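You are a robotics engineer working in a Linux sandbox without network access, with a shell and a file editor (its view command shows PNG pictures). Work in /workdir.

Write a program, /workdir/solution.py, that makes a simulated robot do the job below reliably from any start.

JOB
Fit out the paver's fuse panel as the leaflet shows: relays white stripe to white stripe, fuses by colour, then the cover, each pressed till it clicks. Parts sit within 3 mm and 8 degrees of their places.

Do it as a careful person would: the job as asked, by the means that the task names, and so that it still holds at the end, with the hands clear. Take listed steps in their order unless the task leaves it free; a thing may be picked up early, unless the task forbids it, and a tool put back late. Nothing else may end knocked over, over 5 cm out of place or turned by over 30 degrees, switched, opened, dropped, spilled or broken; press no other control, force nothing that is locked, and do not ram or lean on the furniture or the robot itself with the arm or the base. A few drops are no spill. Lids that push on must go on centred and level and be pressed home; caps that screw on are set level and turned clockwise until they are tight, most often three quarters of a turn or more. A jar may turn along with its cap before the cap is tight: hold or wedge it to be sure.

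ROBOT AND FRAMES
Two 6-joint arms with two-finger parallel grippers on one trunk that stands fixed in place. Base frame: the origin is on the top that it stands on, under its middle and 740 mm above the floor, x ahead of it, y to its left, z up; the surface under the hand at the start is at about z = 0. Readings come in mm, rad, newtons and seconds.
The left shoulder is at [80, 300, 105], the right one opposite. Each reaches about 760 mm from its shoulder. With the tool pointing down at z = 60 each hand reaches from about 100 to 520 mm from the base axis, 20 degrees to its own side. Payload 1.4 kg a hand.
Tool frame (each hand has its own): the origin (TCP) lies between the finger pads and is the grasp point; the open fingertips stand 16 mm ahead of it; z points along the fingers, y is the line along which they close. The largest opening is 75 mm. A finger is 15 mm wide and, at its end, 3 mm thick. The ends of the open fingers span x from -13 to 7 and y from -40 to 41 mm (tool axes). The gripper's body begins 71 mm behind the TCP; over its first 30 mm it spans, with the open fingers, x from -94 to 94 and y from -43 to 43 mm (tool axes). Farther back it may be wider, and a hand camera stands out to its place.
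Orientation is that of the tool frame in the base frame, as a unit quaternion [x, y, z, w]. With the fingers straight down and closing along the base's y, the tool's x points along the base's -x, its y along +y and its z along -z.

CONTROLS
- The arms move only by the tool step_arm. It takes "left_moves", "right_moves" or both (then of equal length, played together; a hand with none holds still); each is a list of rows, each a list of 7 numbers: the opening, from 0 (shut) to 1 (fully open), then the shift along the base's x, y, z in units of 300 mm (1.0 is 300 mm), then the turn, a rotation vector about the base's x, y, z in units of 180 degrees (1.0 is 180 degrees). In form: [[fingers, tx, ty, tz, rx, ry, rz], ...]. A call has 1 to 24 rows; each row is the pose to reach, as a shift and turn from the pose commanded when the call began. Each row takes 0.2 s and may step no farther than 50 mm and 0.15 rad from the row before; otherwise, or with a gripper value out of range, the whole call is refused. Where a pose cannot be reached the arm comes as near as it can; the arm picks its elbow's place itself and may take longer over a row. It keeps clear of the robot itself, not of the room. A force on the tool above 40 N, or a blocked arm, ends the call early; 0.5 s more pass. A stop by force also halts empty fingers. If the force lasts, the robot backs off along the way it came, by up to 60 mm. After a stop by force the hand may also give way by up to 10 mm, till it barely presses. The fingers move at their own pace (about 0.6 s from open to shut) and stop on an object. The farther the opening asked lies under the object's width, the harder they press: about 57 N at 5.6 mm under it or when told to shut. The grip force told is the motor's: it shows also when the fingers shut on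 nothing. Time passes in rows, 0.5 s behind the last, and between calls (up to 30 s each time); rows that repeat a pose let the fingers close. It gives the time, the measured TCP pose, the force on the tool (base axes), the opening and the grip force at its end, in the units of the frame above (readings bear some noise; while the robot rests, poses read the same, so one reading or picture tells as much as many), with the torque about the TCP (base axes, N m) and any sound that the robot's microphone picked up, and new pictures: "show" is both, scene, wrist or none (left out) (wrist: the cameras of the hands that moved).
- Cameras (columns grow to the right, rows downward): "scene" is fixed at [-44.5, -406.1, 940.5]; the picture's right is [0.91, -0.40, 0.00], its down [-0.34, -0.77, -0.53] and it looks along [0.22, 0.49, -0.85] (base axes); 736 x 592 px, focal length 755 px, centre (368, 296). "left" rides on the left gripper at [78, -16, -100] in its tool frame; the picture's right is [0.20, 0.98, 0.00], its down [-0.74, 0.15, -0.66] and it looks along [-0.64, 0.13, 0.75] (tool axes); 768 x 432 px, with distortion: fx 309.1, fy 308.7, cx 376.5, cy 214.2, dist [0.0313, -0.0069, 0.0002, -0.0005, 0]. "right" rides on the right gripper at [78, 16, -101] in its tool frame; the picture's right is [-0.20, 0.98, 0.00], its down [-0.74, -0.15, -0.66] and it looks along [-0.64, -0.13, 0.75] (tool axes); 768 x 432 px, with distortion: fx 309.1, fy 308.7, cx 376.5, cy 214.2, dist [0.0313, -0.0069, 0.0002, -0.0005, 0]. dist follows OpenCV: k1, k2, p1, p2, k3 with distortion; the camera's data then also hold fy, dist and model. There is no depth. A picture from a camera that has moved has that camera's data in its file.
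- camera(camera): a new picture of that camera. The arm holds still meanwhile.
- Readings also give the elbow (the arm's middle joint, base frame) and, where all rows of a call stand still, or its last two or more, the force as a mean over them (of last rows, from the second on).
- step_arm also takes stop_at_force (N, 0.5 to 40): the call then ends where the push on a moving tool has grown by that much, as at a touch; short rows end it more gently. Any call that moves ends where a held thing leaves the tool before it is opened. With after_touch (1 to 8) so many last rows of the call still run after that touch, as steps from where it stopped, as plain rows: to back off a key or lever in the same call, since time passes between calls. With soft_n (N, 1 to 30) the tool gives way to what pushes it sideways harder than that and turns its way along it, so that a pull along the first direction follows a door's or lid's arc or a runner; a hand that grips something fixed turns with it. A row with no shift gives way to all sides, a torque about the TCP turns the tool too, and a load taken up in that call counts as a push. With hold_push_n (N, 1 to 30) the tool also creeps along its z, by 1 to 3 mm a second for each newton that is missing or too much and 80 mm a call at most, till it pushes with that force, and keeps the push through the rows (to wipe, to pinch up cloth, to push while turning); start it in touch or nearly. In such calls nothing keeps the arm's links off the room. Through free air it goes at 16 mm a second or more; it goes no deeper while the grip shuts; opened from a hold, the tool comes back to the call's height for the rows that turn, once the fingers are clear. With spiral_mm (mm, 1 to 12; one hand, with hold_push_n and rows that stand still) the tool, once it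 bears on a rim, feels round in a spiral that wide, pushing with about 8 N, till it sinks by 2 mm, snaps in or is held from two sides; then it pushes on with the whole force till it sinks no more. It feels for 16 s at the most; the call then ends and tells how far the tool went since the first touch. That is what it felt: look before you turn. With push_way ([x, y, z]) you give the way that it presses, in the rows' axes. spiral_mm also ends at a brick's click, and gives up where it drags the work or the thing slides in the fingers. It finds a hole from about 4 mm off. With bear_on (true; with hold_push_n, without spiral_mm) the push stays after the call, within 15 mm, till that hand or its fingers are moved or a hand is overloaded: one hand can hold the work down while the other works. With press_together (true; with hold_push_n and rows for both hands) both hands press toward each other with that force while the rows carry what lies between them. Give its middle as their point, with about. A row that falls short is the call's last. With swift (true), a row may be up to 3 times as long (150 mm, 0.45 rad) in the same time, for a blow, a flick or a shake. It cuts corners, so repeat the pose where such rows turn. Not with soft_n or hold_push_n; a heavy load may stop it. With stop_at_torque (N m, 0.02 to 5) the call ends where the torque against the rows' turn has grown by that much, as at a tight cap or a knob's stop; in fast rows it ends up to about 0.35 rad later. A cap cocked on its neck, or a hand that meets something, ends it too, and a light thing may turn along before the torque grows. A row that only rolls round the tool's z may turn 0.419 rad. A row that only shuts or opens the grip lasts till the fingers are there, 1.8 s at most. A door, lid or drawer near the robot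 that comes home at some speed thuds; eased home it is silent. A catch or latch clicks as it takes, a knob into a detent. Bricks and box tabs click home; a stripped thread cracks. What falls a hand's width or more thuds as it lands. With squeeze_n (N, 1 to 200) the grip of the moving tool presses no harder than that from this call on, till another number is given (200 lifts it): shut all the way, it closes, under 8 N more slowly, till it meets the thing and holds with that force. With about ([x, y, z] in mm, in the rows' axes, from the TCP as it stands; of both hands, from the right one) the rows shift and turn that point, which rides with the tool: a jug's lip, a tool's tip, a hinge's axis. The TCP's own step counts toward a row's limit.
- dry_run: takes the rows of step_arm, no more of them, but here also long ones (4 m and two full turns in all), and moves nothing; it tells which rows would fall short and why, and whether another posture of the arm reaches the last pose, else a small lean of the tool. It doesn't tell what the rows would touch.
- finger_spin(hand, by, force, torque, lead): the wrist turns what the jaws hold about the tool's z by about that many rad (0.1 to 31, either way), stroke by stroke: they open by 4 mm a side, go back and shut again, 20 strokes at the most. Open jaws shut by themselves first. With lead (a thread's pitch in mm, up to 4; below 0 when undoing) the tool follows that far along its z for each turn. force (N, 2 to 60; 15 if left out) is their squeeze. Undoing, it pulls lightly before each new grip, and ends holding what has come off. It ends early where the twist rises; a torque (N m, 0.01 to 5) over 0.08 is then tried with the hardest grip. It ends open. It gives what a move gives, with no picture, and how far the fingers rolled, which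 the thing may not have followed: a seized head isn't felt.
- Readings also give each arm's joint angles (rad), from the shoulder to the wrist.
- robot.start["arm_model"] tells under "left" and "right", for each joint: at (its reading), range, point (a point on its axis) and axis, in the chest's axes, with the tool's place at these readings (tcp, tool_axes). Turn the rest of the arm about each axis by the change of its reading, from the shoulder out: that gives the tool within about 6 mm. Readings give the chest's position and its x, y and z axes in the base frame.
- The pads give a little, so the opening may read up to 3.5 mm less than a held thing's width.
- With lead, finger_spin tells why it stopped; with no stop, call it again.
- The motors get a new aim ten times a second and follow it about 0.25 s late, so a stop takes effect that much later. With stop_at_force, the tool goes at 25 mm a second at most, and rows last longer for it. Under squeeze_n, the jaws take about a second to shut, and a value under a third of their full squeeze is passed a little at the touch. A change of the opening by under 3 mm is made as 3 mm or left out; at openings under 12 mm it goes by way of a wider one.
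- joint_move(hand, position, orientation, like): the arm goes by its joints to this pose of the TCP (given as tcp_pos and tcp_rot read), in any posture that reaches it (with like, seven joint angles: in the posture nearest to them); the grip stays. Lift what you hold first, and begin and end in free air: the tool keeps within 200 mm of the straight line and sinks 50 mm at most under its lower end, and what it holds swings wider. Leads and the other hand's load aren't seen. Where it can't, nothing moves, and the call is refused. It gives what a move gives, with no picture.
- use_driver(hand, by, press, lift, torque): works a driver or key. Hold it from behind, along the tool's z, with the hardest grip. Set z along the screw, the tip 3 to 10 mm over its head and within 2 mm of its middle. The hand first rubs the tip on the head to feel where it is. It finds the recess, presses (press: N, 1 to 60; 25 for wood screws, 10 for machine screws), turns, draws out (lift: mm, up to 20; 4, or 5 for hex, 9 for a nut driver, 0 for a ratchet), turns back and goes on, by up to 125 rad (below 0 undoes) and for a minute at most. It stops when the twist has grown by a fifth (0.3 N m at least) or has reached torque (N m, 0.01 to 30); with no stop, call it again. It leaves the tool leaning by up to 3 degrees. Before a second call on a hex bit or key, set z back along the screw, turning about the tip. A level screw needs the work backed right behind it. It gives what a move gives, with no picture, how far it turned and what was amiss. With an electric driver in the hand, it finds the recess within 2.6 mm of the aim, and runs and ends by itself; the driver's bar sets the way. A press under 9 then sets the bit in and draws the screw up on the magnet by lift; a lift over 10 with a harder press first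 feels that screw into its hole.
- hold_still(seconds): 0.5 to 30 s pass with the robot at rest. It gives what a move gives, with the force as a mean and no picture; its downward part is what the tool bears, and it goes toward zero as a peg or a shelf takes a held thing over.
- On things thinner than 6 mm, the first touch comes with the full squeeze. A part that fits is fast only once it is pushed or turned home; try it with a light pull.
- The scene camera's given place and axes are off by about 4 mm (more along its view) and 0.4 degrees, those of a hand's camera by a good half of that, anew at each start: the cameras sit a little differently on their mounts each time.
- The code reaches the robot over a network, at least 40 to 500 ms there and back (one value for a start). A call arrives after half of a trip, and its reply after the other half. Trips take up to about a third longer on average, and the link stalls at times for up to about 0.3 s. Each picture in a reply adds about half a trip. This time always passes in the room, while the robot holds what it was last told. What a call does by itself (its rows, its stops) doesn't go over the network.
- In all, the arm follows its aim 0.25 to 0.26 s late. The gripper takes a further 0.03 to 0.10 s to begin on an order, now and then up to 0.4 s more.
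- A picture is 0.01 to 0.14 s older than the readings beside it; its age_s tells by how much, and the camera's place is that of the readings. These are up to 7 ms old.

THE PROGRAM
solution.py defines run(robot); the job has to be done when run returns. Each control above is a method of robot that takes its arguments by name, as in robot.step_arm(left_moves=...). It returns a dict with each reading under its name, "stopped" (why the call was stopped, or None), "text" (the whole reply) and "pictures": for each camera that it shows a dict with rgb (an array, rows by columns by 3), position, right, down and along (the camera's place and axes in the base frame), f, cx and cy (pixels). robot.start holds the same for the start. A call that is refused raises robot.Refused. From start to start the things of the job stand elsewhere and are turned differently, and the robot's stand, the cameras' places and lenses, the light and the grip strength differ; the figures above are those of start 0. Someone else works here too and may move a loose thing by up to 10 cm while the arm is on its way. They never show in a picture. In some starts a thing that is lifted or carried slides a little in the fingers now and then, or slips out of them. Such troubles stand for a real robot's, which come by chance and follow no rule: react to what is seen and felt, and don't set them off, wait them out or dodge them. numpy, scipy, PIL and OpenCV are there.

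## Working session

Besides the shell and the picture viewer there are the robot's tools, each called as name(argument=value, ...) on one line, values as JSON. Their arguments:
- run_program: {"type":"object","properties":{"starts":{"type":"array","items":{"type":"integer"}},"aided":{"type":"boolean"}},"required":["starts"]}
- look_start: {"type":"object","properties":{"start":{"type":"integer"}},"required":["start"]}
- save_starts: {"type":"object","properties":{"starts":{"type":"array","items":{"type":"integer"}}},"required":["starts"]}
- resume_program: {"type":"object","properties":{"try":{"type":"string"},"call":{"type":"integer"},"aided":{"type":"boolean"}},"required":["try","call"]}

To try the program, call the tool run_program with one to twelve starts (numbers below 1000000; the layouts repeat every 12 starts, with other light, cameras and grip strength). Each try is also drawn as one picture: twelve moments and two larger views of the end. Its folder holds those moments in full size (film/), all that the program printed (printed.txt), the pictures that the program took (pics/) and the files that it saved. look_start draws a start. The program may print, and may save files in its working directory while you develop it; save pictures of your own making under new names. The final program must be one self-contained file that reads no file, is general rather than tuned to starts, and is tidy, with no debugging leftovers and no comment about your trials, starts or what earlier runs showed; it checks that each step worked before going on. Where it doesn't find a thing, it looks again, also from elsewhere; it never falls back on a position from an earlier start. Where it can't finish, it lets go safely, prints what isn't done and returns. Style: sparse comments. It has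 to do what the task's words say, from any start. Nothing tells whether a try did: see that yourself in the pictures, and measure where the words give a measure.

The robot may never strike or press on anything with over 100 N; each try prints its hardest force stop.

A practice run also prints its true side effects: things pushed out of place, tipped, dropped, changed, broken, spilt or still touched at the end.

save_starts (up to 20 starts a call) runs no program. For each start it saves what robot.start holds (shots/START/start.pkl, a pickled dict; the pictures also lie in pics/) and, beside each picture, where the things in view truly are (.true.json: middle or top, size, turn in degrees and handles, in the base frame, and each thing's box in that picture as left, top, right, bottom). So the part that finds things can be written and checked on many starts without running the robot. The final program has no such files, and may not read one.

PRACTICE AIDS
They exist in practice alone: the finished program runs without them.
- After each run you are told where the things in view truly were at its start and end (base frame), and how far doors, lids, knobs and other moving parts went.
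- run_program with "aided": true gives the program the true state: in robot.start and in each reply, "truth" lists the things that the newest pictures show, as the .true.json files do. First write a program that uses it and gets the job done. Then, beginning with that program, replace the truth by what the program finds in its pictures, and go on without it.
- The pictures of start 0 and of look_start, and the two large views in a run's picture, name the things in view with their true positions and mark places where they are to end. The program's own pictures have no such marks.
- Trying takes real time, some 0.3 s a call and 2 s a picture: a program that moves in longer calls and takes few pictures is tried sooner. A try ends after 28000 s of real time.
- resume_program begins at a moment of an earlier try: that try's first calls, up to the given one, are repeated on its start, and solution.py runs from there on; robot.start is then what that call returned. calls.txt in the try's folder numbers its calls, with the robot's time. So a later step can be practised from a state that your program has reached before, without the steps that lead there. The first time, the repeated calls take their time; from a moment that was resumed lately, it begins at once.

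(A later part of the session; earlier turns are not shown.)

View /workdir/v/a.png

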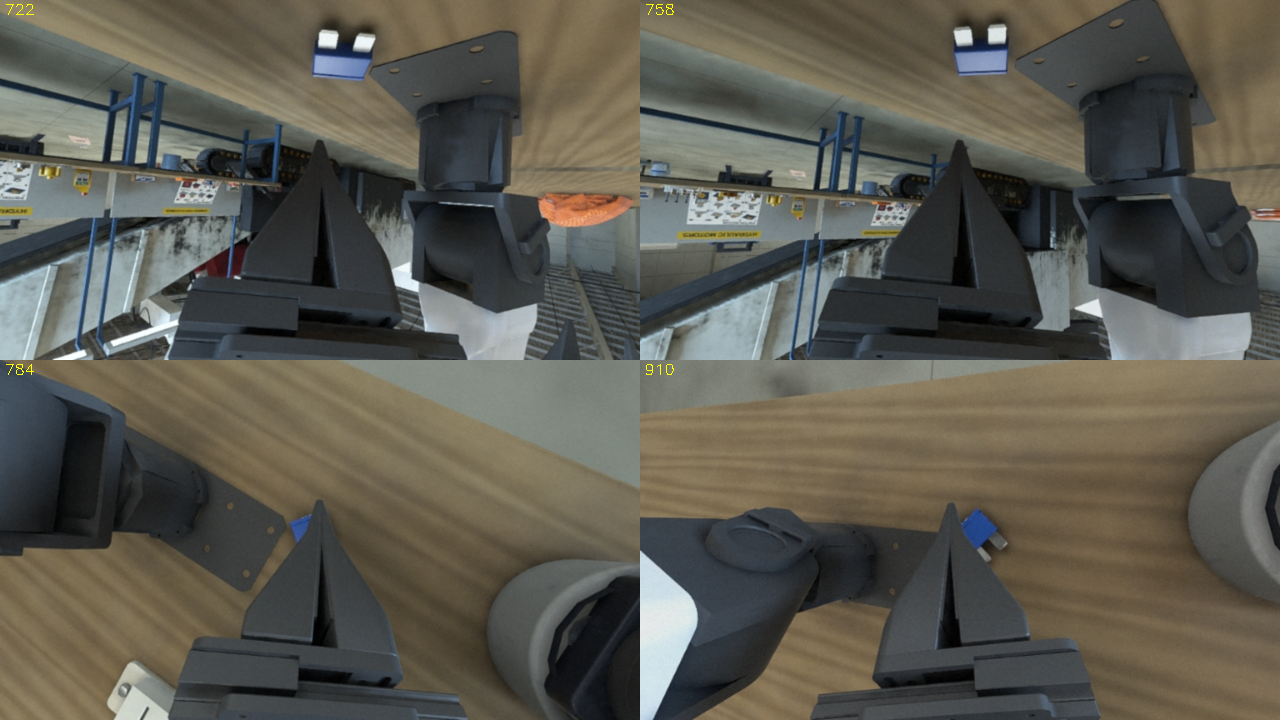

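```bash
cd /workdir && wc -l src/*.py && cat src/j_work.py
```

```text
   167 src/a_geom.py
   176 src/b_panel.py
   288 src/c_arm.py
   120 src/d_room.py
   218 src/e_fit.py
   159 src/f_parts.py
   200 src/g_bench.py
   143 src/h_find.py
   272 src/i_plan.py
   320 src/j_work.py
  2063 total


# ---------------------------------------------------------------- the work

# Heights over its seat at which a part meets the panel, and under which it has entered.
MOUTH = {FUSE: 12.4, RELAY: 9.5, COVER: 8.}
ENTERED = {FUSE: 7.8, RELAY: 7., COVER: 4.5}
PUSHES = {FUSE: (4, 8, 11, 14, 17, 20, 23, 26), RELAY: (5, 10, 15, 19, 23, 27, 31), COVER: (4, 9, 13, 17, 21, 25, 29)}
FEELS = [(0, 0), (0, 0), (0, 1.2), (0, -1.2), (1.2, 0), (-1.2, 0)]
PIVOT_LEAD = 10.
TIME_LIMIT = 5000.


class Fitter(Finder):
    """Carries out the steps, and checks each of them."""

    def holder(self, part):
        return next((arm for arm in self.arms if arm.part is part), None)

    def search(self, part):
        """Looks for a part round where it was last known, then all over the table."""
        self.views = []
        for distance in (200, 240, 280) if part.near is not None else ():
            with contextlib.suppress(Trouble):
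                self.close_up(part.near, distance)
            if len(self.views) > 1:
                self.find([part])
            if part.pose is not None:
                return
        self.survey()
        self.find([part])
        if part.pose is None:
            raise Trouble('it is nowhere to be seen')

    def recheck(self, part, view):
        """Updates the pose of a part that should lie where it did; gives how far it has changed."""
        shape, before = part.shape, part.pose
        evidence = [Evidence(view, shape, part.colour, part.middle(), 25)]
        odd, turn = apart(shape, before, nearest_rest(shape, before)) > 1, 200 / shape.radius
        ranges = [spaced(6, 3), spaced(6, 3), [0], [0], [0], spaced(2.1 * turn, turn)]
        spread = (1.5, 1.5, odd, 2 * odd, 2 * odd, turn / 3)
        pose, _ = fit_near(evidence, before, shape.middle, np.eye(3), ranges, spread)
        outline, filled, shown = quality(evidence, pose)
        say('recheck', part.name, apart(shape, before, pose), np.array([outline, filled, shown]), audit(part, pose))
        note(fit=(part.name, pose), before=before)
        confirmed = part.near is not None and norm(part.near - part.middle()) < 6
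        if shown > .25 and outline * min(1., filled / .4) < (.25 if confirmed else .5):
            part.near, part.pose = part.middle(), None
            return np.inf
        part.place(pose if shown > .25 else before)
        return apart(shape, before, part.pose)

    def held_evidence(self, arm):
        part, view, hand = arm.part, copy.copy(self.look(arm)), arm.pose()
        view.blind = np.zeros_like(view.blind)
        view.hide(apply(hand, hand_pieces(0)[2]), 2)
        note(hand=hand, before=part.held)
        return [Evidence(view, part.shape, part.colour, apply(hand @ part.held, part.shape.middle), 40)]

    def measure(self, arm, trust):
        """Finds out how a part lies between the fingers."""
        part = arm.part
        if abs(part.held[1, 2]) > .9 and part.shape is FUSE:
            part.held = shift(0, part.held[1, 2] * (arm.width + .7) / 2 - part.held[1, 3]) @ part.held
        elif not -4 < arm.width - span(part.shape, part.held) < 3:
            raise Trouble('it has slipped')
        held, found = fit_held(self.held_evidence(arm), arm.pose(), part.held, PINCH, trust)
        say('measure', part.name, apart(part.shape, part.held, held), 'lean %.0f' % lean(held), held[:3, 3].round(1), float(found), audit(part, arm.pose() @ held))
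        note(fit=(part.name, arm.pose() @ held))
        if found < .35 or arm.width < 3.5:
            raise Trouble('it has slipped')
        part.held = held

    def unmoved(self, arm):
        """Whether the held part lies in the fingers as it did; if not, it is measured anew, off the dark panel."""
        part = arm.part
        held, found = track_held(self.held_evidence(arm), arm.pose(), part.held)
        say('track', part.name, apart(part.shape, part.held, held), 'lean %.0f' % lean(held), held[:3, 3].round(1), float(found), audit(part, arm.pose() @ held))
        note(fit=(part.name, arm.pose() @ held))
        if arm.width > 3.5 and found > .42 and apart(part.shape, part.held, held) < 1.3 + part.shape.radius / 100:
            part.held = held
            return True
        if Room(PANEL).distances(arm.pose()[None, :3, 3] * (1, 1, 0)).min() < 0:
            arm.slide(raised(arm.pose(), max(0., 110 - arm.pose()[2, 3])), 10.)
            arm.slide(shift(-80) @ arm.pose(), hold=3)
        self.measure(arm, .7)
        return False

    def hover(self, arm, T, show='wrist'):
        self.travel(arm, arm.solve(raised(T, HOVER), 1.))
        with contextlib.suppress(Trouble):
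            arm.reset()
        say('  reset', arm.aim - arm.q)
        arm.send([], 1, show)

    def carry(self, arm, T):
        """Brings the held part over a pose of the tool; tells whether it has stayed as it was in the fingers."""
        self.hover(arm, T)
        return self.unmoved(arm)

    def descend(self, arm, T, heights, tip=FINGERTIPS, **options):
        for height in heights:
            goal = raised(T, height)
            arm.slide(goal, 8.)
            short, push = apply(arm.pose(), tip)[2] - apply(goal, tip)[2], arm.force[2]
            if short > 12 or (short > 6 and push > 7) or (height > 5 and push > 12):
                raise Trouble('something is in the way')
            arm.settle(goal, tip, **options)
            say('  down', height, gap(arm.pose() @ shift(*tip), goal @ shift(*tip)) * [1, 1, 1, 57, 57, 57])

    def rise(self, arm, **options):
        arm.slide(raised(arm.pose(), HOVER), 10., **options)

    def release(self, arm, pose, spare):
        part = arm.part
        part.pose, part.held, arm.part = pose, None, None
        arm.grip(min(arm.width + spare, 75.))
        self.rise(arm)

    def take(self, part, arm, goal):
        grip, opening = goal
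        arm.opening = opening / 75
        self.hover(arm, part.pose @ grip.tool)
        if self.recheck(part, self.look(arm)) > 6:
            return
        T = part.pose @ grip.tool
        self.descend(arm, T, (26, 13), within=1.2, tries=2)
        self.descend(arm, T, (0,), within=1., tries=3)
        off = np.clip(apply(inv(arm.pose()) @ T, PAD) - PAD, -6, 6) * (1, 0, 1)
        arm.grip(0, 6)
        say('gripped', arm.width, grip.span)
        if not -(15 if grip.span > 30 and part.shape is FUSE else 4) < arm.width - grip.span < 2.5:
            arm.grip(opening)
            raise Trouble('the fingers missed it')
        part.pose, part.held, arm.part = None, shift(*off) @ grip.held, part
        self.rise(arm, hold=3, show='wrist')
        self.measure(arm, .5)

    def drag(self, part, arm, goal):
        touch, way = goal
        arm.opening = 0.
        self.hover(arm, part.pose @ touch)
        if self.recheck(part, self.look(arm)) > 6:
            return
        T = part.pose @ touch
        self.descend(arm, T, (20, 6), within=1.5, tries=2)
        part.near, part.pose = part.middle() + way, None
        part.failures.append((arm, T))
        arm.slide(raised(T, -5), 3.)
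        arm.follow([shift(*share * way) @ raised(T, -5) for share in np.linspace(0, 1, 13)[1:]])
        say('  dragged', gap(arm.pose(), T), way, arm.force)
        self.rise(arm)

    def lower_and_release(self, part, arm, T):
        self.descend(arm, T, (16, 4), apply(part.held, part.shape.middle), within=2., tries=1)
        arm.slide(raised(T, -1.5), 2.)
        self.release(arm, nearest_rest(part.shape, arm.pose() @ part.held), 16)

    def set_down(self, part, arm, pose):
        if self.carry(arm, pose @ inv(part.held)):
            self.lower_and_release(part, arm, pose @ inv(part.held))

    def pivot(self, part, arm, y):
        """Lets a loosely held fuse swing down; the soft arm has to lead its path to get the push."""
        if self.carry(arm, shift(PIVOT_GAP) @ pivot_path(part.held, y)[0]):
            path, tips = pivot_path(part.held, y), apply(part.held, (0, 0, FUSE.bottom))
            self.descend(arm, shift(PIVOT_GAP) @ path[0], (12, 0), tips, within=1.5, tries=2)
            arm.grip(0, squeeze=2)
            arm.follow([shift(x) @ path[0] for x in np.linspace(PIVOT_GAP, -PIVOT_LEAD, 5)[1:]]
                       + [shift(-PIVOT_LEAD) @ T for T in path[1:]])
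            say('  pivoted', gap(arm.pose(), path[-1]) * [1, 1, 1, 57, 57, 57], arm.reply[arm.name + '_finger_force'])
            arm.grip(0)
            part.held = pivoted(part.held)
            arm.slide(shift(6, 0, HOVER) @ arm.pose(), 10., hold=3, show='wrist')
            self.measure(arm, .25)

    def bear_down(self, arm, T, tip, forces, entered=np.inf):
        """Pushes harder and harder till there is a click; gives the heights over T at the touch and at the end."""
        def miss():
            return apply(arm.pose(), tip) - apply(T, tip)

        clicks, heights = arm.clicks, []
        with contextlib.suppress(Trouble):
            for force in forces:
                arm.push(T, tip, force, hold=2)
                say('  push', force, gap(arm.pose() @ shift(*tip), T @ shift(*tip)) * [1, 1, 1, 57, 57, 57], arm.reply.get('heard'))
                heights.append(miss()[2])
                blocked = len(heights) > 2 and heights[-1] > entered
                if arm.clicks > clicks or blocked or heights[-1] < -7 or norm(miss()[:2]) > 11:
                    break
        arm.push(T, tip, 1., hold=2)
        return (heights + [miss()[2]])[0], miss()[2]

    def insert(self, part, arm, seat):
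        shape, mouth = part.shape, MOUTH[part.shape]
        if not self.carry(arm, seat @ inv(part.held)):
            return

        def line_up(heights, **options):
            T, tip = shift(*feel) @ seat @ inv(part.held), apply(part.held, (0, 0, shape.bottom))
            self.descend(arm, T, heights, tip, lever=max(50., 1.6 * shape.radius), **options)
            return T, tip

        for attempt, feel in enumerate(FEELS):
            line_up((mouth + 5,) if attempt else (mouth + 18, mouth + 5), within=1.5, tries=2)
            arm.send([], 2, 'wrist')
            if not self.unmoved(arm):
                return
            T, tip = line_up((mouth + 2.5,), within=.55, tries=12)
            clicks = arm.clicks
            arm.slide(raised(T, mouth - 3), 2.)
            touch, height = self.bear_down(arm, T, tip, PUSHES[shape], ENTERED[shape] + 2.5 * (attempt % 2))
            part.fitted = arm.clicks > clicks
            say('inserted', part.fitted, float(touch), gap(arm.pose() @ part.held, seat) * [1, 1, 1, 57, 57, 57])
            if part.fitted or -7 < height < ENTERED[shape] - 1:
                self.release(arm, seat if part.fitted else raised(seat, max(height, 0)), 17 if shape is COVER else 8)
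                return None if part.fitted else self.press(part, arm, T, seat)
            # Where the part met the panel tells its distance from the camera better than a picture does.
            sight = unit(apply(part.held, shape.middle) - arm.eye()[:3, 3])
            early = touch - mouth - np.clip(touch - mouth, -.7, .7)
            part.held = shift(*sight * np.clip(early, -3, 2)) @ part.held
            arm.slide(raised(arm.pose(), 8), 4.)
        raise Trouble('it will not go in')

    def press(self, part, arm, T, seat):
        """Presses a part that has entered its place home with the shut fingers."""
        top, clicks = frame(T[:3, :3], seat[:3, 3]) @ shift(*-FINGERTIPS), arm.clicks
        arm.grip(0)
        self.descend(arm, top, (MOUTH[part.shape] + 3,), within=.8, tries=6)
        arm.slide(raised(top, part.pose[2, 3] - seat[2, 3] - 1), 3.)
        self.bear_down(arm, top, FINGERTIPS, (4, 9, 14, 19, 23, 27, 30))
        part.fitted = arm.clicks > clicks
        say('pressed', part.fitted, gap(arm.pose(), top))
        self.rise(arm)
        if not part.fitted:
            raise Trouble('it did not click')
        part.pose = seat

    def put_away(self, arm):
        """Gets rid of a held part on a free spot, where it can be looked for."""
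        part = arm.part
        for _ in range(3):
            step = Plan(self, part).anywhere(arm) if arm.part else NO_WAY
            if step.kind:
                part.failures.append((arm, step.tool))
                with contextlib.suppress(Trouble):
                    self.hover(arm, step.tool, None)
                    self.lower_and_release(part, arm, step.tool)

    def recover(self, arm, trouble):
        """Finds out whether a hand still has its part, and gets it into free air."""
        part = arm.part
        if part:
            with contextlib.suppress(Trouble):
                arm.grip(0)
            if arm.width < 3.5:
                part.near, part.held, arm.part = arm.pose()[:3, 3] * (1, 1, 0), None, None
        if arm.pose()[2, 3] < 100:
            with contextlib.suppress(Trouble):
                self.rise(arm)
        if arm.part and 'slipped' in str(trouble):
            self.put_away(arm)

    def work_on(self, part):
        """Takes step after step with one part, till it is fitted or has given trouble too often."""
        troubles = 0
        for _ in range(24):
            if part.fitted or troubles > 2 or max(arm.reply['time_s'] for arm in self.arms) > TIME_LIMIT:
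                break
            step = NO_WAY
            try:
                if part.pose is None and part.held is None:
                    self.search(part)
                step = Plan(self, part).next_step(self.holder(part))
                if step.kind is None:
                    part.near, part.pose = part.near if part.pose is None else part.middle(), None
                    raise Trouble('there is no way to bring it to its place')
                say('==', part.name, step.kind, step.arm.name, float(step.cost), step.tool[:3, 3].round(), 'tilt %.0f' % angle(step.tool[:3, 2], -UP), 't=%d' % step.arm.reply['time_s'])
                getattr(self, step.kind)(part, step.arm, step.goal)
            except Trouble as trouble:
                print(f'{part.name}: {trouble}')
                troubles += .3 if isinstance(trouble, Barred) else 1
                if step.kind:
                    part.failures.append((step.arm, step.tool))
                    self.recover(step.arm, trouble)
        if self.holder(part):
            self.put_away(self.holder(part))

    def do_job(self):
        self.locate_panel()
        self.survey()
        self.find_fixtures()
        self.find(self.parts)
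        say('found', [(part.name[:3], part.pose is not None and audit(part, part.pose)) for part in self.parts])
        missing = [part for part in self.parts if part.pose is None]
        if missing:
            self.survey()
            self.find(missing)
        relays, fuses, cover = ([part for part in self.parts if part.shape is shape] for shape in (RELAY, FUSE, COVER))
        for part in relays * 3 + fuses * 3 + relays + fuses:
            self.work_on(part)
        if all(part.fitted for part in relays + fuses):
            for part in cover * 3:
                self.work_on(part)


def run(robot):
    fitter = Fitter(robot)
    fitter.parts = ([Part(RELAY, *place) for place in zip(SOCKET_COLOURS, SOCKET_Y)]
                    + [Part(FUSE, *place) for place in zip(SLOT_COLOURS, SLOT_Y)] + [Part(COVER, 'dark')])
    note(fitter=watch(fitter))
    try:
        fitter.do_job()
    except Trouble as trouble:
        print(trouble)
    for arm in fitter.arms:
        with contextlib.suppress(Trouble):
            fitter.park(arm)
    missing = [part.name for part in fitter.parts if not part.fitted]
    print('Not fitted: ' + ', '.join(missing) if missing else 'The panel is fitted out.')
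```

```bash
cd /workdir && cat src/g_bench.py src/h_find.py
```

```text
# ---------------------------------------------------------------- looking round

TABLE = box(ORIGIN, (-3000, -3000, -500), (3000, 3000, 0))
PANEL = [box(ORIGIN, (-55, -165, -9), (55, 165, 10)), box(ORIGIN, (-29.5, -126.5, 0), (29.5, 126.5, 28)),
         box(ORIGIN, (-26, -122.5, 0), (26, 122.5, BLOCK_TOP)), box(ORIGIN, (-7, -144, 0), (7, 144, 31))]
BACK_OF_BENCH = [box(ORIGIN, (275, -1500, 0), (1500, 1500, 215)), box(ORIGIN, (412, -1500, 0), (1500, 1500, 1500))]
CLUTTER = box(ORIGIN, (-3000, -3000, 0), (3000, 3000, 45))
LEAFLET_ROOM = box(shift(55) @ frame(ry(25)), (0, -420, -50), (300, 260, 310))


class Bench:
    """What is known of the work place, and the ways to learn more."""

    def __init__(self, robot):
        self.robot = robot
        self.arms = [Arm(robot, 'left'), Arm(robot, 'right')]
        self.stand = np.eye(4)
        self.fixtures, self.unseen = [], [LEAFLET_ROOM]
        self.parts, self.views = [], []
        self.rng = np.random.default_rng(1)

    def part_boxes(self, without=None):
        return [box(part.pose, part.shape.foot, part.shape.hi + .3)
                for part in self.parts if part is not without and part.pose is not None]

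    def boxes(self, without=None):
        fixed = [TABLE, *PANEL, *BACK_OF_BENCH, *self.fixtures, *self.unseen]
        return fixed + robot_boxes(self.stand) + robot_bounds(self.stand) + self.part_boxes(without)

    def other(self, arm):
        return self.arms[arm is self.arms[0]]

    def room(self, arm):
        return Room([*self.boxes(), CLUTTER, *arm_boxes(self.other(arm))])

    def travel(self, arm, q, margin=15., **options):
        if q is None:
            raise Trouble('out of reach')
        if q is not arm.home:
            self.park(self.other(arm))
        if arm.lost:
            arm.reset()
        for share in (1, 3, .3):
            path = route(arm, q, self.room(arm), share * margin)
            with contextlib.suppress(Barred):
                if path:
                    return arm.send(arm.lead(path), wary=True, **options)
        raise Barred('there is no clear way')

    def park(self, arm):
        if np.abs(arm.q - arm.home).max() > 5:
            self.travel(arm, arm.home, hold=0)

    def look(self, arm):
        """Takes a picture, and lets the panel in it improve the arm's calibration."""
        view = arm.view()
        view.screens = arm_boxes(self.other(arm))
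        F = arm.predict(view.q)[1]
        F = F[:3] + np.cross(F[3:].T, -view.pose[:3, 3]).T
        reach = 2.5 * np.sqrt(np.trace(F @ arm.doubt @ F.T))
        held = [box(arm.pose() @ arm.part.held, arm.part.shape.foot, arm.part.shape.hi, 2.)] if arm.part else []
        fitted = Room([TABLE, *held, *self.part_boxes()])
        usable = view.sees(view.project(MARKS[:, :3])) & ~fitted.hides(view.pose[:3, 3], MARKS[:, :3])
        if reach > 25:
            panel = find_panel(view, self.stand)
            if panel is not None:
                view.pose, reach, usable = inv(panel) @ view.pose, 8., np.ones(len(MARKS), bool)
        sighting = sight_panel(view, usable, reach) if reach <= 25 and usable.sum() >= 8 else None
        if sighting is not None:
            say('sight', arm.name, 'reach', reach, gap(sighting[0] @ inv(arm.eye()), arm.pose(view.q)) * [1, 1, 1, 57, 57, 57])
            sighted, info = sighting
            weight = np.linalg.solve(np.eye(6) + info * np.repeat([.3, .0012], 3) ** 2, info)
            arm.sightings.append((view.q, sighted, weight))
            arm.calibrate()
        view.pose = arm.predict(view.q)[0]
        note(pose=view.pose, q=view.q)
        return view

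    def locate_panel(self):
        """Draws both hands in and finds the panel, which is the frame for all that follows."""
        views = [View(self.robot.start['pictures']['scene'])]
        for arm in self.arms:
            views.append(arm.view())
            arm.reset()
            arm.opening = 0.
        for turn in (0, -30, -55, -10):
            for arm in self.arms:
                arm.send(arm.lead([arm.posture(turn, 200, 205, 12)]), hold=2)
            for attempt in range(2):
                panel = next((T for T in (find_panel(view, self.stand) for view in views) if T is not None), None)
                if panel is not None:
                    self.stand = self.arms[0].stand = self.arms[1].stand = inv(panel)
                    return self.choose_homes()
                views = [arm.view() for arm in self.arms] if attempt == 0 else []
        raise Trouble('the panel is nowhere to be seen')

    def choose_homes(self):
        room = Room(self.boxes())
        for arm in self.arms:
            homes = [arm.posture(65, out, height, 17) for out, height in ((290, 220), (240, 270), (190, 280))]
            homes = np.clip(homes, arm.limits[:, 0] + 3, arm.limits[:, 1] - 3)
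            arm.home = max(homes, key=lambda q: min(room.gaps(arm, q, 40).min(), 40))

    def lookouts(self, arm, count, targets, distance, margin):
        """Safe joint angles that put one of the targets in the clear part of the hand's picture."""
        room, found = self.room(arm), []
        for _ in range(60 * count):
            target = targets[self.rng.integers(len(targets))]
            swing = heading(target - apply(arm.base(), (60, 300 * arm.side, 0)))
            yaw, pitch, roll, right, down, far = self.rng.uniform(
                (-115, -25, -25, -.6, -.5, distance[0]), (115, 35, 25, .6, -.25, distance[1]))
            seen_at = apply(arm.eye(), far * unit(np.array([right, down, 1])))
            q = arm.solve(tool(target, swing + yaw, pitch, roll) @ shift(*-seen_at), 6.)
            if q is not None and room.gaps(arm, q, 40).min() > margin:
                found.append(q)
                if len(found) == count:
                    break
        return found

    def cells(self):
        """Places on the table within reach of a hand."""
        cells = grid(np.arange(-500, 200, 25), np.arange(-600, 601, 25), 12).reshape(-1, 3)
        x, y, _ = apply(inv(self.stand), cells).T
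        inside = (x > -40) & (np.abs(y) < 520) & (np.hypot(x - 60, np.abs(y) - 300) < 620)
        return cells[inside & (Room(robot_boxes(self.stand)).distances(cells).min(0) > 0)]

    def coverage(self, arm, qs, cells):
        """How well each cell shows from each set of joint angles."""
        view = arm.blinkered(self.robot.start['pictures'][arm.name], 0, 12)
        screens = Room(PANEL[:3] + robot_boxes(self.stand) + arm_boxes(self.other(arm)))
        for q in qs:
            view.pose = arm.pose(q) @ arm.eye()
            rays = view.pose[:3, 3] - cells
            shown = view.sees(view.project(cells)) & ~screens.hides(view.pose[:3, 3], cells)
            yield shown * np.minimum(1, (350 / norm(rays, axis=1)) ** 2 * (unit(rays)[:, 2] / .7) ** 2)

    def explore(self, arm, cells, need):
        """Takes pictures till the arm is calibrated and the cells on its side have been seen."""
        self.park(self.other(arm))
        own = apply(inv(self.stand), cells)[:, 1] * arm.side > -40
        qs = self.lookouts(arm, 120, cells[own], (240, 380), 30) if own.any() else []
        if len(arm.sightings) < 9:
            qs += self.lookouts(arm, 80, MARKS[:18, :3], (200, 330), 30)
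        shown = list(self.coverage(arm, qs, np.vstack([MARKS[:, :3], cells])))
        noise = np.diag(np.repeat([.5, .002], 3) ** 2)

        def gain(k):
            marks, table = shown[k][:len(MARKS)], shown[k][len(MARKS):]
            value = 15 * np.minimum(table, need)[own].sum() / max(own.sum(), 1)
            if len(arm.sightings) < 9 and (marks > .6).sum() >= 16:
                F = arm.predict(qs[k])[1]
                value += 1 + .3 * np.linalg.slogdet(np.linalg.solve(noise, F @ arm.doubt @ F.T + noise))[1]
                value += marks.sum() * (not arm.sightings)
            return value

        for _ in range(min(24, len(qs))):
            gains = np.array([gain(k) for k in range(len(qs))])
            if gains.max() < .45:
                break
            k = int(np.argmax(gains * (1 - norm(np.array(qs) - arm.q, axis=1) / 500)))
            q, table = qs.pop(k), shown.pop(k)[len(MARKS):]
            with contextlib.suppress(Trouble):
                self.travel(arm, q, 25, hold=3, show='wrist')
                self.views.append(self.look(arm))
                need -= np.minimum(table, need)

    def survey(self):
        cells = self.cells()
        need = np.full(len(cells), 2.)
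        for arm in self.arms[::-1]:
            self.explore(arm, cells, need)
            if len(arm.sightings) < 5:
                raise Trouble('the panel shows too badly to calibrate the arms on')
        say('views', len(self.views), 'uncovered', int((need > 1).sum()), 'of', len(cells))
        true = np.array([arm.pose(arm.start)[:3, 3] for arm in self.arms])
        read = np.array([chain(arm.start, arm.side)[0][:3, 3] for arm in self.arms])
        R = rz(heading(true[0] - true[1]) - heading(read[0] - read[1]))
        self.stand = frame(R, (true.mean(0) - R @ read.mean(0)) * (1, 1, 0))
        for view in self.views:
            view.pose = view.arm.predict(view.q)[0]

    def close_up(self, point, distance):
        """Adds a picture of a point, from another side than the other views."""
        best, screens = [], Room(PANEL[:3] + robot_boxes(self.stand))
        for arm in self.arms:
            for q in self.lookouts(arm, 40, [point], (distance, distance + 90), 18):
                eye = (arm.pose(q) @ arm.eye())[:3, 3]
                if not screens.hides(eye, point[None] + 4 * UP)[0]:
                    novelty = min([60.] + [angle(eye - point, view.pose[:3, 3] - point) for view in self.views])
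                    busy = np.abs(self.other(arm).q - self.other(arm).home).max() > 5
                    value = (novelty - norm(eye - point) / 4 - abs(angle(eye - point, UP) - 30) / 1.5
                             - norm(q - arm.q) / 12 - 20 * busy)
                    best.append((value, arm, q))
        if not best:
            raise Trouble('no place to look from')
        _, arm, q = max(best, key=first)
        self.travel(arm, q, hold=3, show='wrist')
        self.views.append(self.look(arm))


# ---------------------------------------------------------------- finding things

CHART_X, CHART_Y = np.arange(-520., 270., 4.), np.arange(-640., 640., 4.)
LEVELS = (4., 14., 26., 40.)


class Finder(Bench):
    """Finds the rack, the leaflet and the parts in the pictures."""

    def screens(self, view):
        return Room(PANEL[:3] + self.fixtures + robot_boxes(self.stand) + view.screens)

    def clarity(self, view, points):
        """How well each point shows in a view; zero where it is hidden."""
        eye = view.pose[:3, 3]
        shown = ((points - eye) @ view.pose[:3, 2] > 40) & view.sees(view.project(points))
        shown[shown] = ~self.screens(view).hides(eye, points[shown])
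        return shown * (250 / norm(eye - points, axis=1)) ** 2 * np.maximum(unit(eye - points)[:, 2], 0)

    def witnesses(self, points, count):
        """The views that show some points best, from different sides."""
        sights, chosen = [view.pose[:3, 3] - points.mean(0) for view in self.views], []
        values = np.array([self.clarity(view, points) for view in self.views])
        values = values.mean(1) * (values > 0).mean(1)
        while len(chosen) < count and values.max() > .02:
            k = int(values.argmax())
            chosen.append(self.views[k])
            values *= [min(1., angle(sight, sights[k]) / 25) ** 2 for sight in sights]
        return chosen

    def chart(self, paints, levels):
        """Per paint and level, a map of how well the views agree that the paint is there."""
        cells = np.array([grid(CHART_X, CHART_Y, z) for z in levels])
        total, maps = np.full(cells.shape[:3], .03), {paint: np.zeros(cells.shape[:3]) for paint in paints}
        for view in self.views:
            pixels, masks = view.project(cells), paint_masks(view)
            weight = view.sees(pixels) * 1.
            weight[weight > 0] = np.sqrt(self.clarity(view, cells[weight > 0]))
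            total += weight
            for paint in paints:
                maps[paint] += weight * view.sample(pixels, masks[paint]().astype(np.float32))
        return {paint: (maps[paint] / total).astype(np.float32) for paint in paints}

    def find_bar(self, shape, colour, patches):
        """A long flat thing on the table, from a pattern of (paint, weight, half width, from, to) on its top."""
        top, yaws = -shape.lo[2], range(0, 180, 6)
        maps = self.chart({patch[0] for patch in patches}, [top])
        offsets, cells = grid(*[np.arange(-160., 161., 4.)] * 2, 0), grid(CHART_X, CHART_Y, top)
        match = np.zeros((len(yaws), *cells.shape[:2]))
        for layer, yaw in zip(match, yaws):
            x, y, _ = np.abs(np.moveaxis(offsets @ rz(yaw), -1, 0))
            for paint, weight, half, near, far in patches:
                kernel = ((x < half) & (y >= near) & (y < far)).astype(np.float32)
                layer += weight * cv2.filter2D(maps[paint][0], -1, kernel / kernel.sum())
        match[:, apply(inv(self.stand), cells)[..., 0] < -30] = -1
        best = (.3, None)
        for _ in range(6):
            k, i, j = np.unravel_index(match.argmax(), match.shape)
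            match[:, norm(cells - cells[i, j], axis=2) < 50] = -1
            pose = frame(rz(yaws[k]), cells[i, j])
            views = self.witnesses(apply(pose, corners(shape.lo, shape.hi) * (1, 1, 0)), 5)
            if views and best[0] < .55:
                evidence = [Evidence(view, shape, colour, apply(pose, shape.middle), 30) for view in views]
                fits = [refine(evidence, pose @ shift(0, y), (4, 4, 0, 0, 0, 2), (3., 1.5, .5)) for y in (-12, 0, 12)]
                pose = max(fits, key=second)[0]
                say('bar', colour, pose[:3, 3], heading(pose[:, 0]), np.array(quality(evidence, pose)), len(views))
                best = max(best, (quality(evidence, pose)[0] * (1 - .25 * (len(views) == 1)), pose), key=first)
        return best[1]

    def find_fixtures(self):
        """Puts the true leaflet and rack in the place of the room that was kept free for them."""
        seeds = np.array([frame(rz(yaw), (x, y, 0)) @ frame(ry(-60))
                          for x in range(50, 230, 15) for y in range(-300, 300, 20) for yaw in range(-35, 36, 7)])
        board = grid(np.arange(100, 201, 50), np.arange(-300, 201, 100), 60).reshape(-1, 3)
        evidence = [Evidence(view, LEAFLET, 'pale', board.mean(0), 300) for view in self.witnesses(board, 6)]
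        if evidence:
            pose = max((refine(evidence, seed, (8, 12, 0, 0, 0, 4), (8., 4., 2., 1.))
                        for seed in best_seeds(evidence, seeds, 3, 10.)), key=second)[0]
            say('leaflet', pose[:3, 3], heading(pose[:, 0]), np.array(quality(evidence, pose)))
            if quality(evidence, pose)[0] > .2:
                self.fixtures.append(box(pose, (0, -214, -160), (308, 214, 0), 3.))
                self.fixtures.append(box(pose @ frame(ry(60)), (0, -214, 0), (200, 214, 6), 3.))
                self.unseen.pop()
        pose = self.find_bar(RACK, 'pale', [('pale', 2, 20, 0, 118), ('pale', -2, 40, 0, 150)])
        if pose is not None:
            self.fixtures += [box(pose, RACK.lo, RACK.hi), box(pose, (-21, -138, -18), (21, 138, -13)),
                              box(pose, (-6, -133, -18), (6, 133, -8))]

    def judge(self, part, point):
        """Fits a part near a point; gives its merit and its pose."""
        views = self.witnesses(point + corners((-10, -10, 2), (10, 10, 8)), 4)
        if not views:
            return 0., ORIGIN
        evidence = [Evidence(view, part.shape, part.colour, point) for view in views]
        pose = fit_loose(evidence, point)
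        outline, filled, _ = quality(evidence, pose)
        say('  fit', part.name, apply(pose, part.shape.middle), pose[:3, 2], len(views), float(outline), float(filled))
        odd = apart(part.shape, pose, nearest_rest(part.shape, pose)) > 1
        return outline * min(1., filled / .6) * (1 - .15 * odd) * (1 - .25 * (len(views) == 1)), pose

    def candidates(self, part, maps, taken):
        """Points where the views agree on a part's colour, the likeliest first."""
        size, power = (3, 1) if part.shape is FUSE else (5, 4 if part.colour == 'grey' else 2)
        likely = np.array([(cv2.blur(level, (size,) * 2) - 1.2 * cv2.blur(level, (3 * size + 6,) * 2)) * (1 - z / 120)
                           for level, z in zip(maps[part.colour] ** power, LEVELS)])
        if part.shape is RELAY:
            likely *= .3 + .7 * ramp(cv2.dilate(cv2.blur(maps['brass'][1], (2, 2)), np.ones((13, 13))), .05, .3)
        k, i, j = np.nonzero(likely > .04)
        points = np.c_[CHART_X[i], CHART_Y[j], np.array(LEVELS)[k]]
        values = likely[k, i, j] * ramp(taken.distances(points).min(0), -4, 3 if part.shape is FUSE else 12)
        if part.near is not None:
            values *= 1 + 4 * ramp(norm((points - part.near)[:, :2], axis=1), 120, 30)
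        while values.max(initial=0) > .04:
            point = points[values.argmax()]
            say('  try', part.name, point, float(values.max()))
            values[norm((points - point)[:, :2], axis=1) < 22] = 0
            yield point

    def find_small(self, parts):
        maps, fits = self.chart({'brass'} | {part.colour for part in parts}, LEVELS), {}
        for part in parts:
            shape, best = part.shape, (.33, None)
            taken = Room(PANEL + self.fixtures + robot_boxes(self.stand) + self.part_boxes())
            solids = Room([TABLE, *taken.boxes])
            for point in itertools.islice(self.candidates(part, maps, taken), 24):
                key = (part.name, *point)
                merit, pose = fits[key] = fits.get(key) or self.judge(part, point)
                floats = solids.distances(apply(pose, shape.hull)).min() > 6
                if solids.distances(apply(pose, shape.middle)[None]).min() > .6 * shape.half.min():
                    best = max(best, (merit * (1 - .3 * floats), pose), key=first)
                if best[0] > .5:
                    break
            part.place(best[1])

    def find(self, parts):
        for part in parts:
            if part.shape is COVER:
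                part.pose = self.find_bar(COVER, 'dark', [('yellow', 1, 20, 82, 112), ('dark', .5, 26, 0, 76)])
        small = [part for part in parts if part.shape is not COVER]
        if small:
            self.find_small(sorted(small, key=lambda part: part.shape is RELAY))
```

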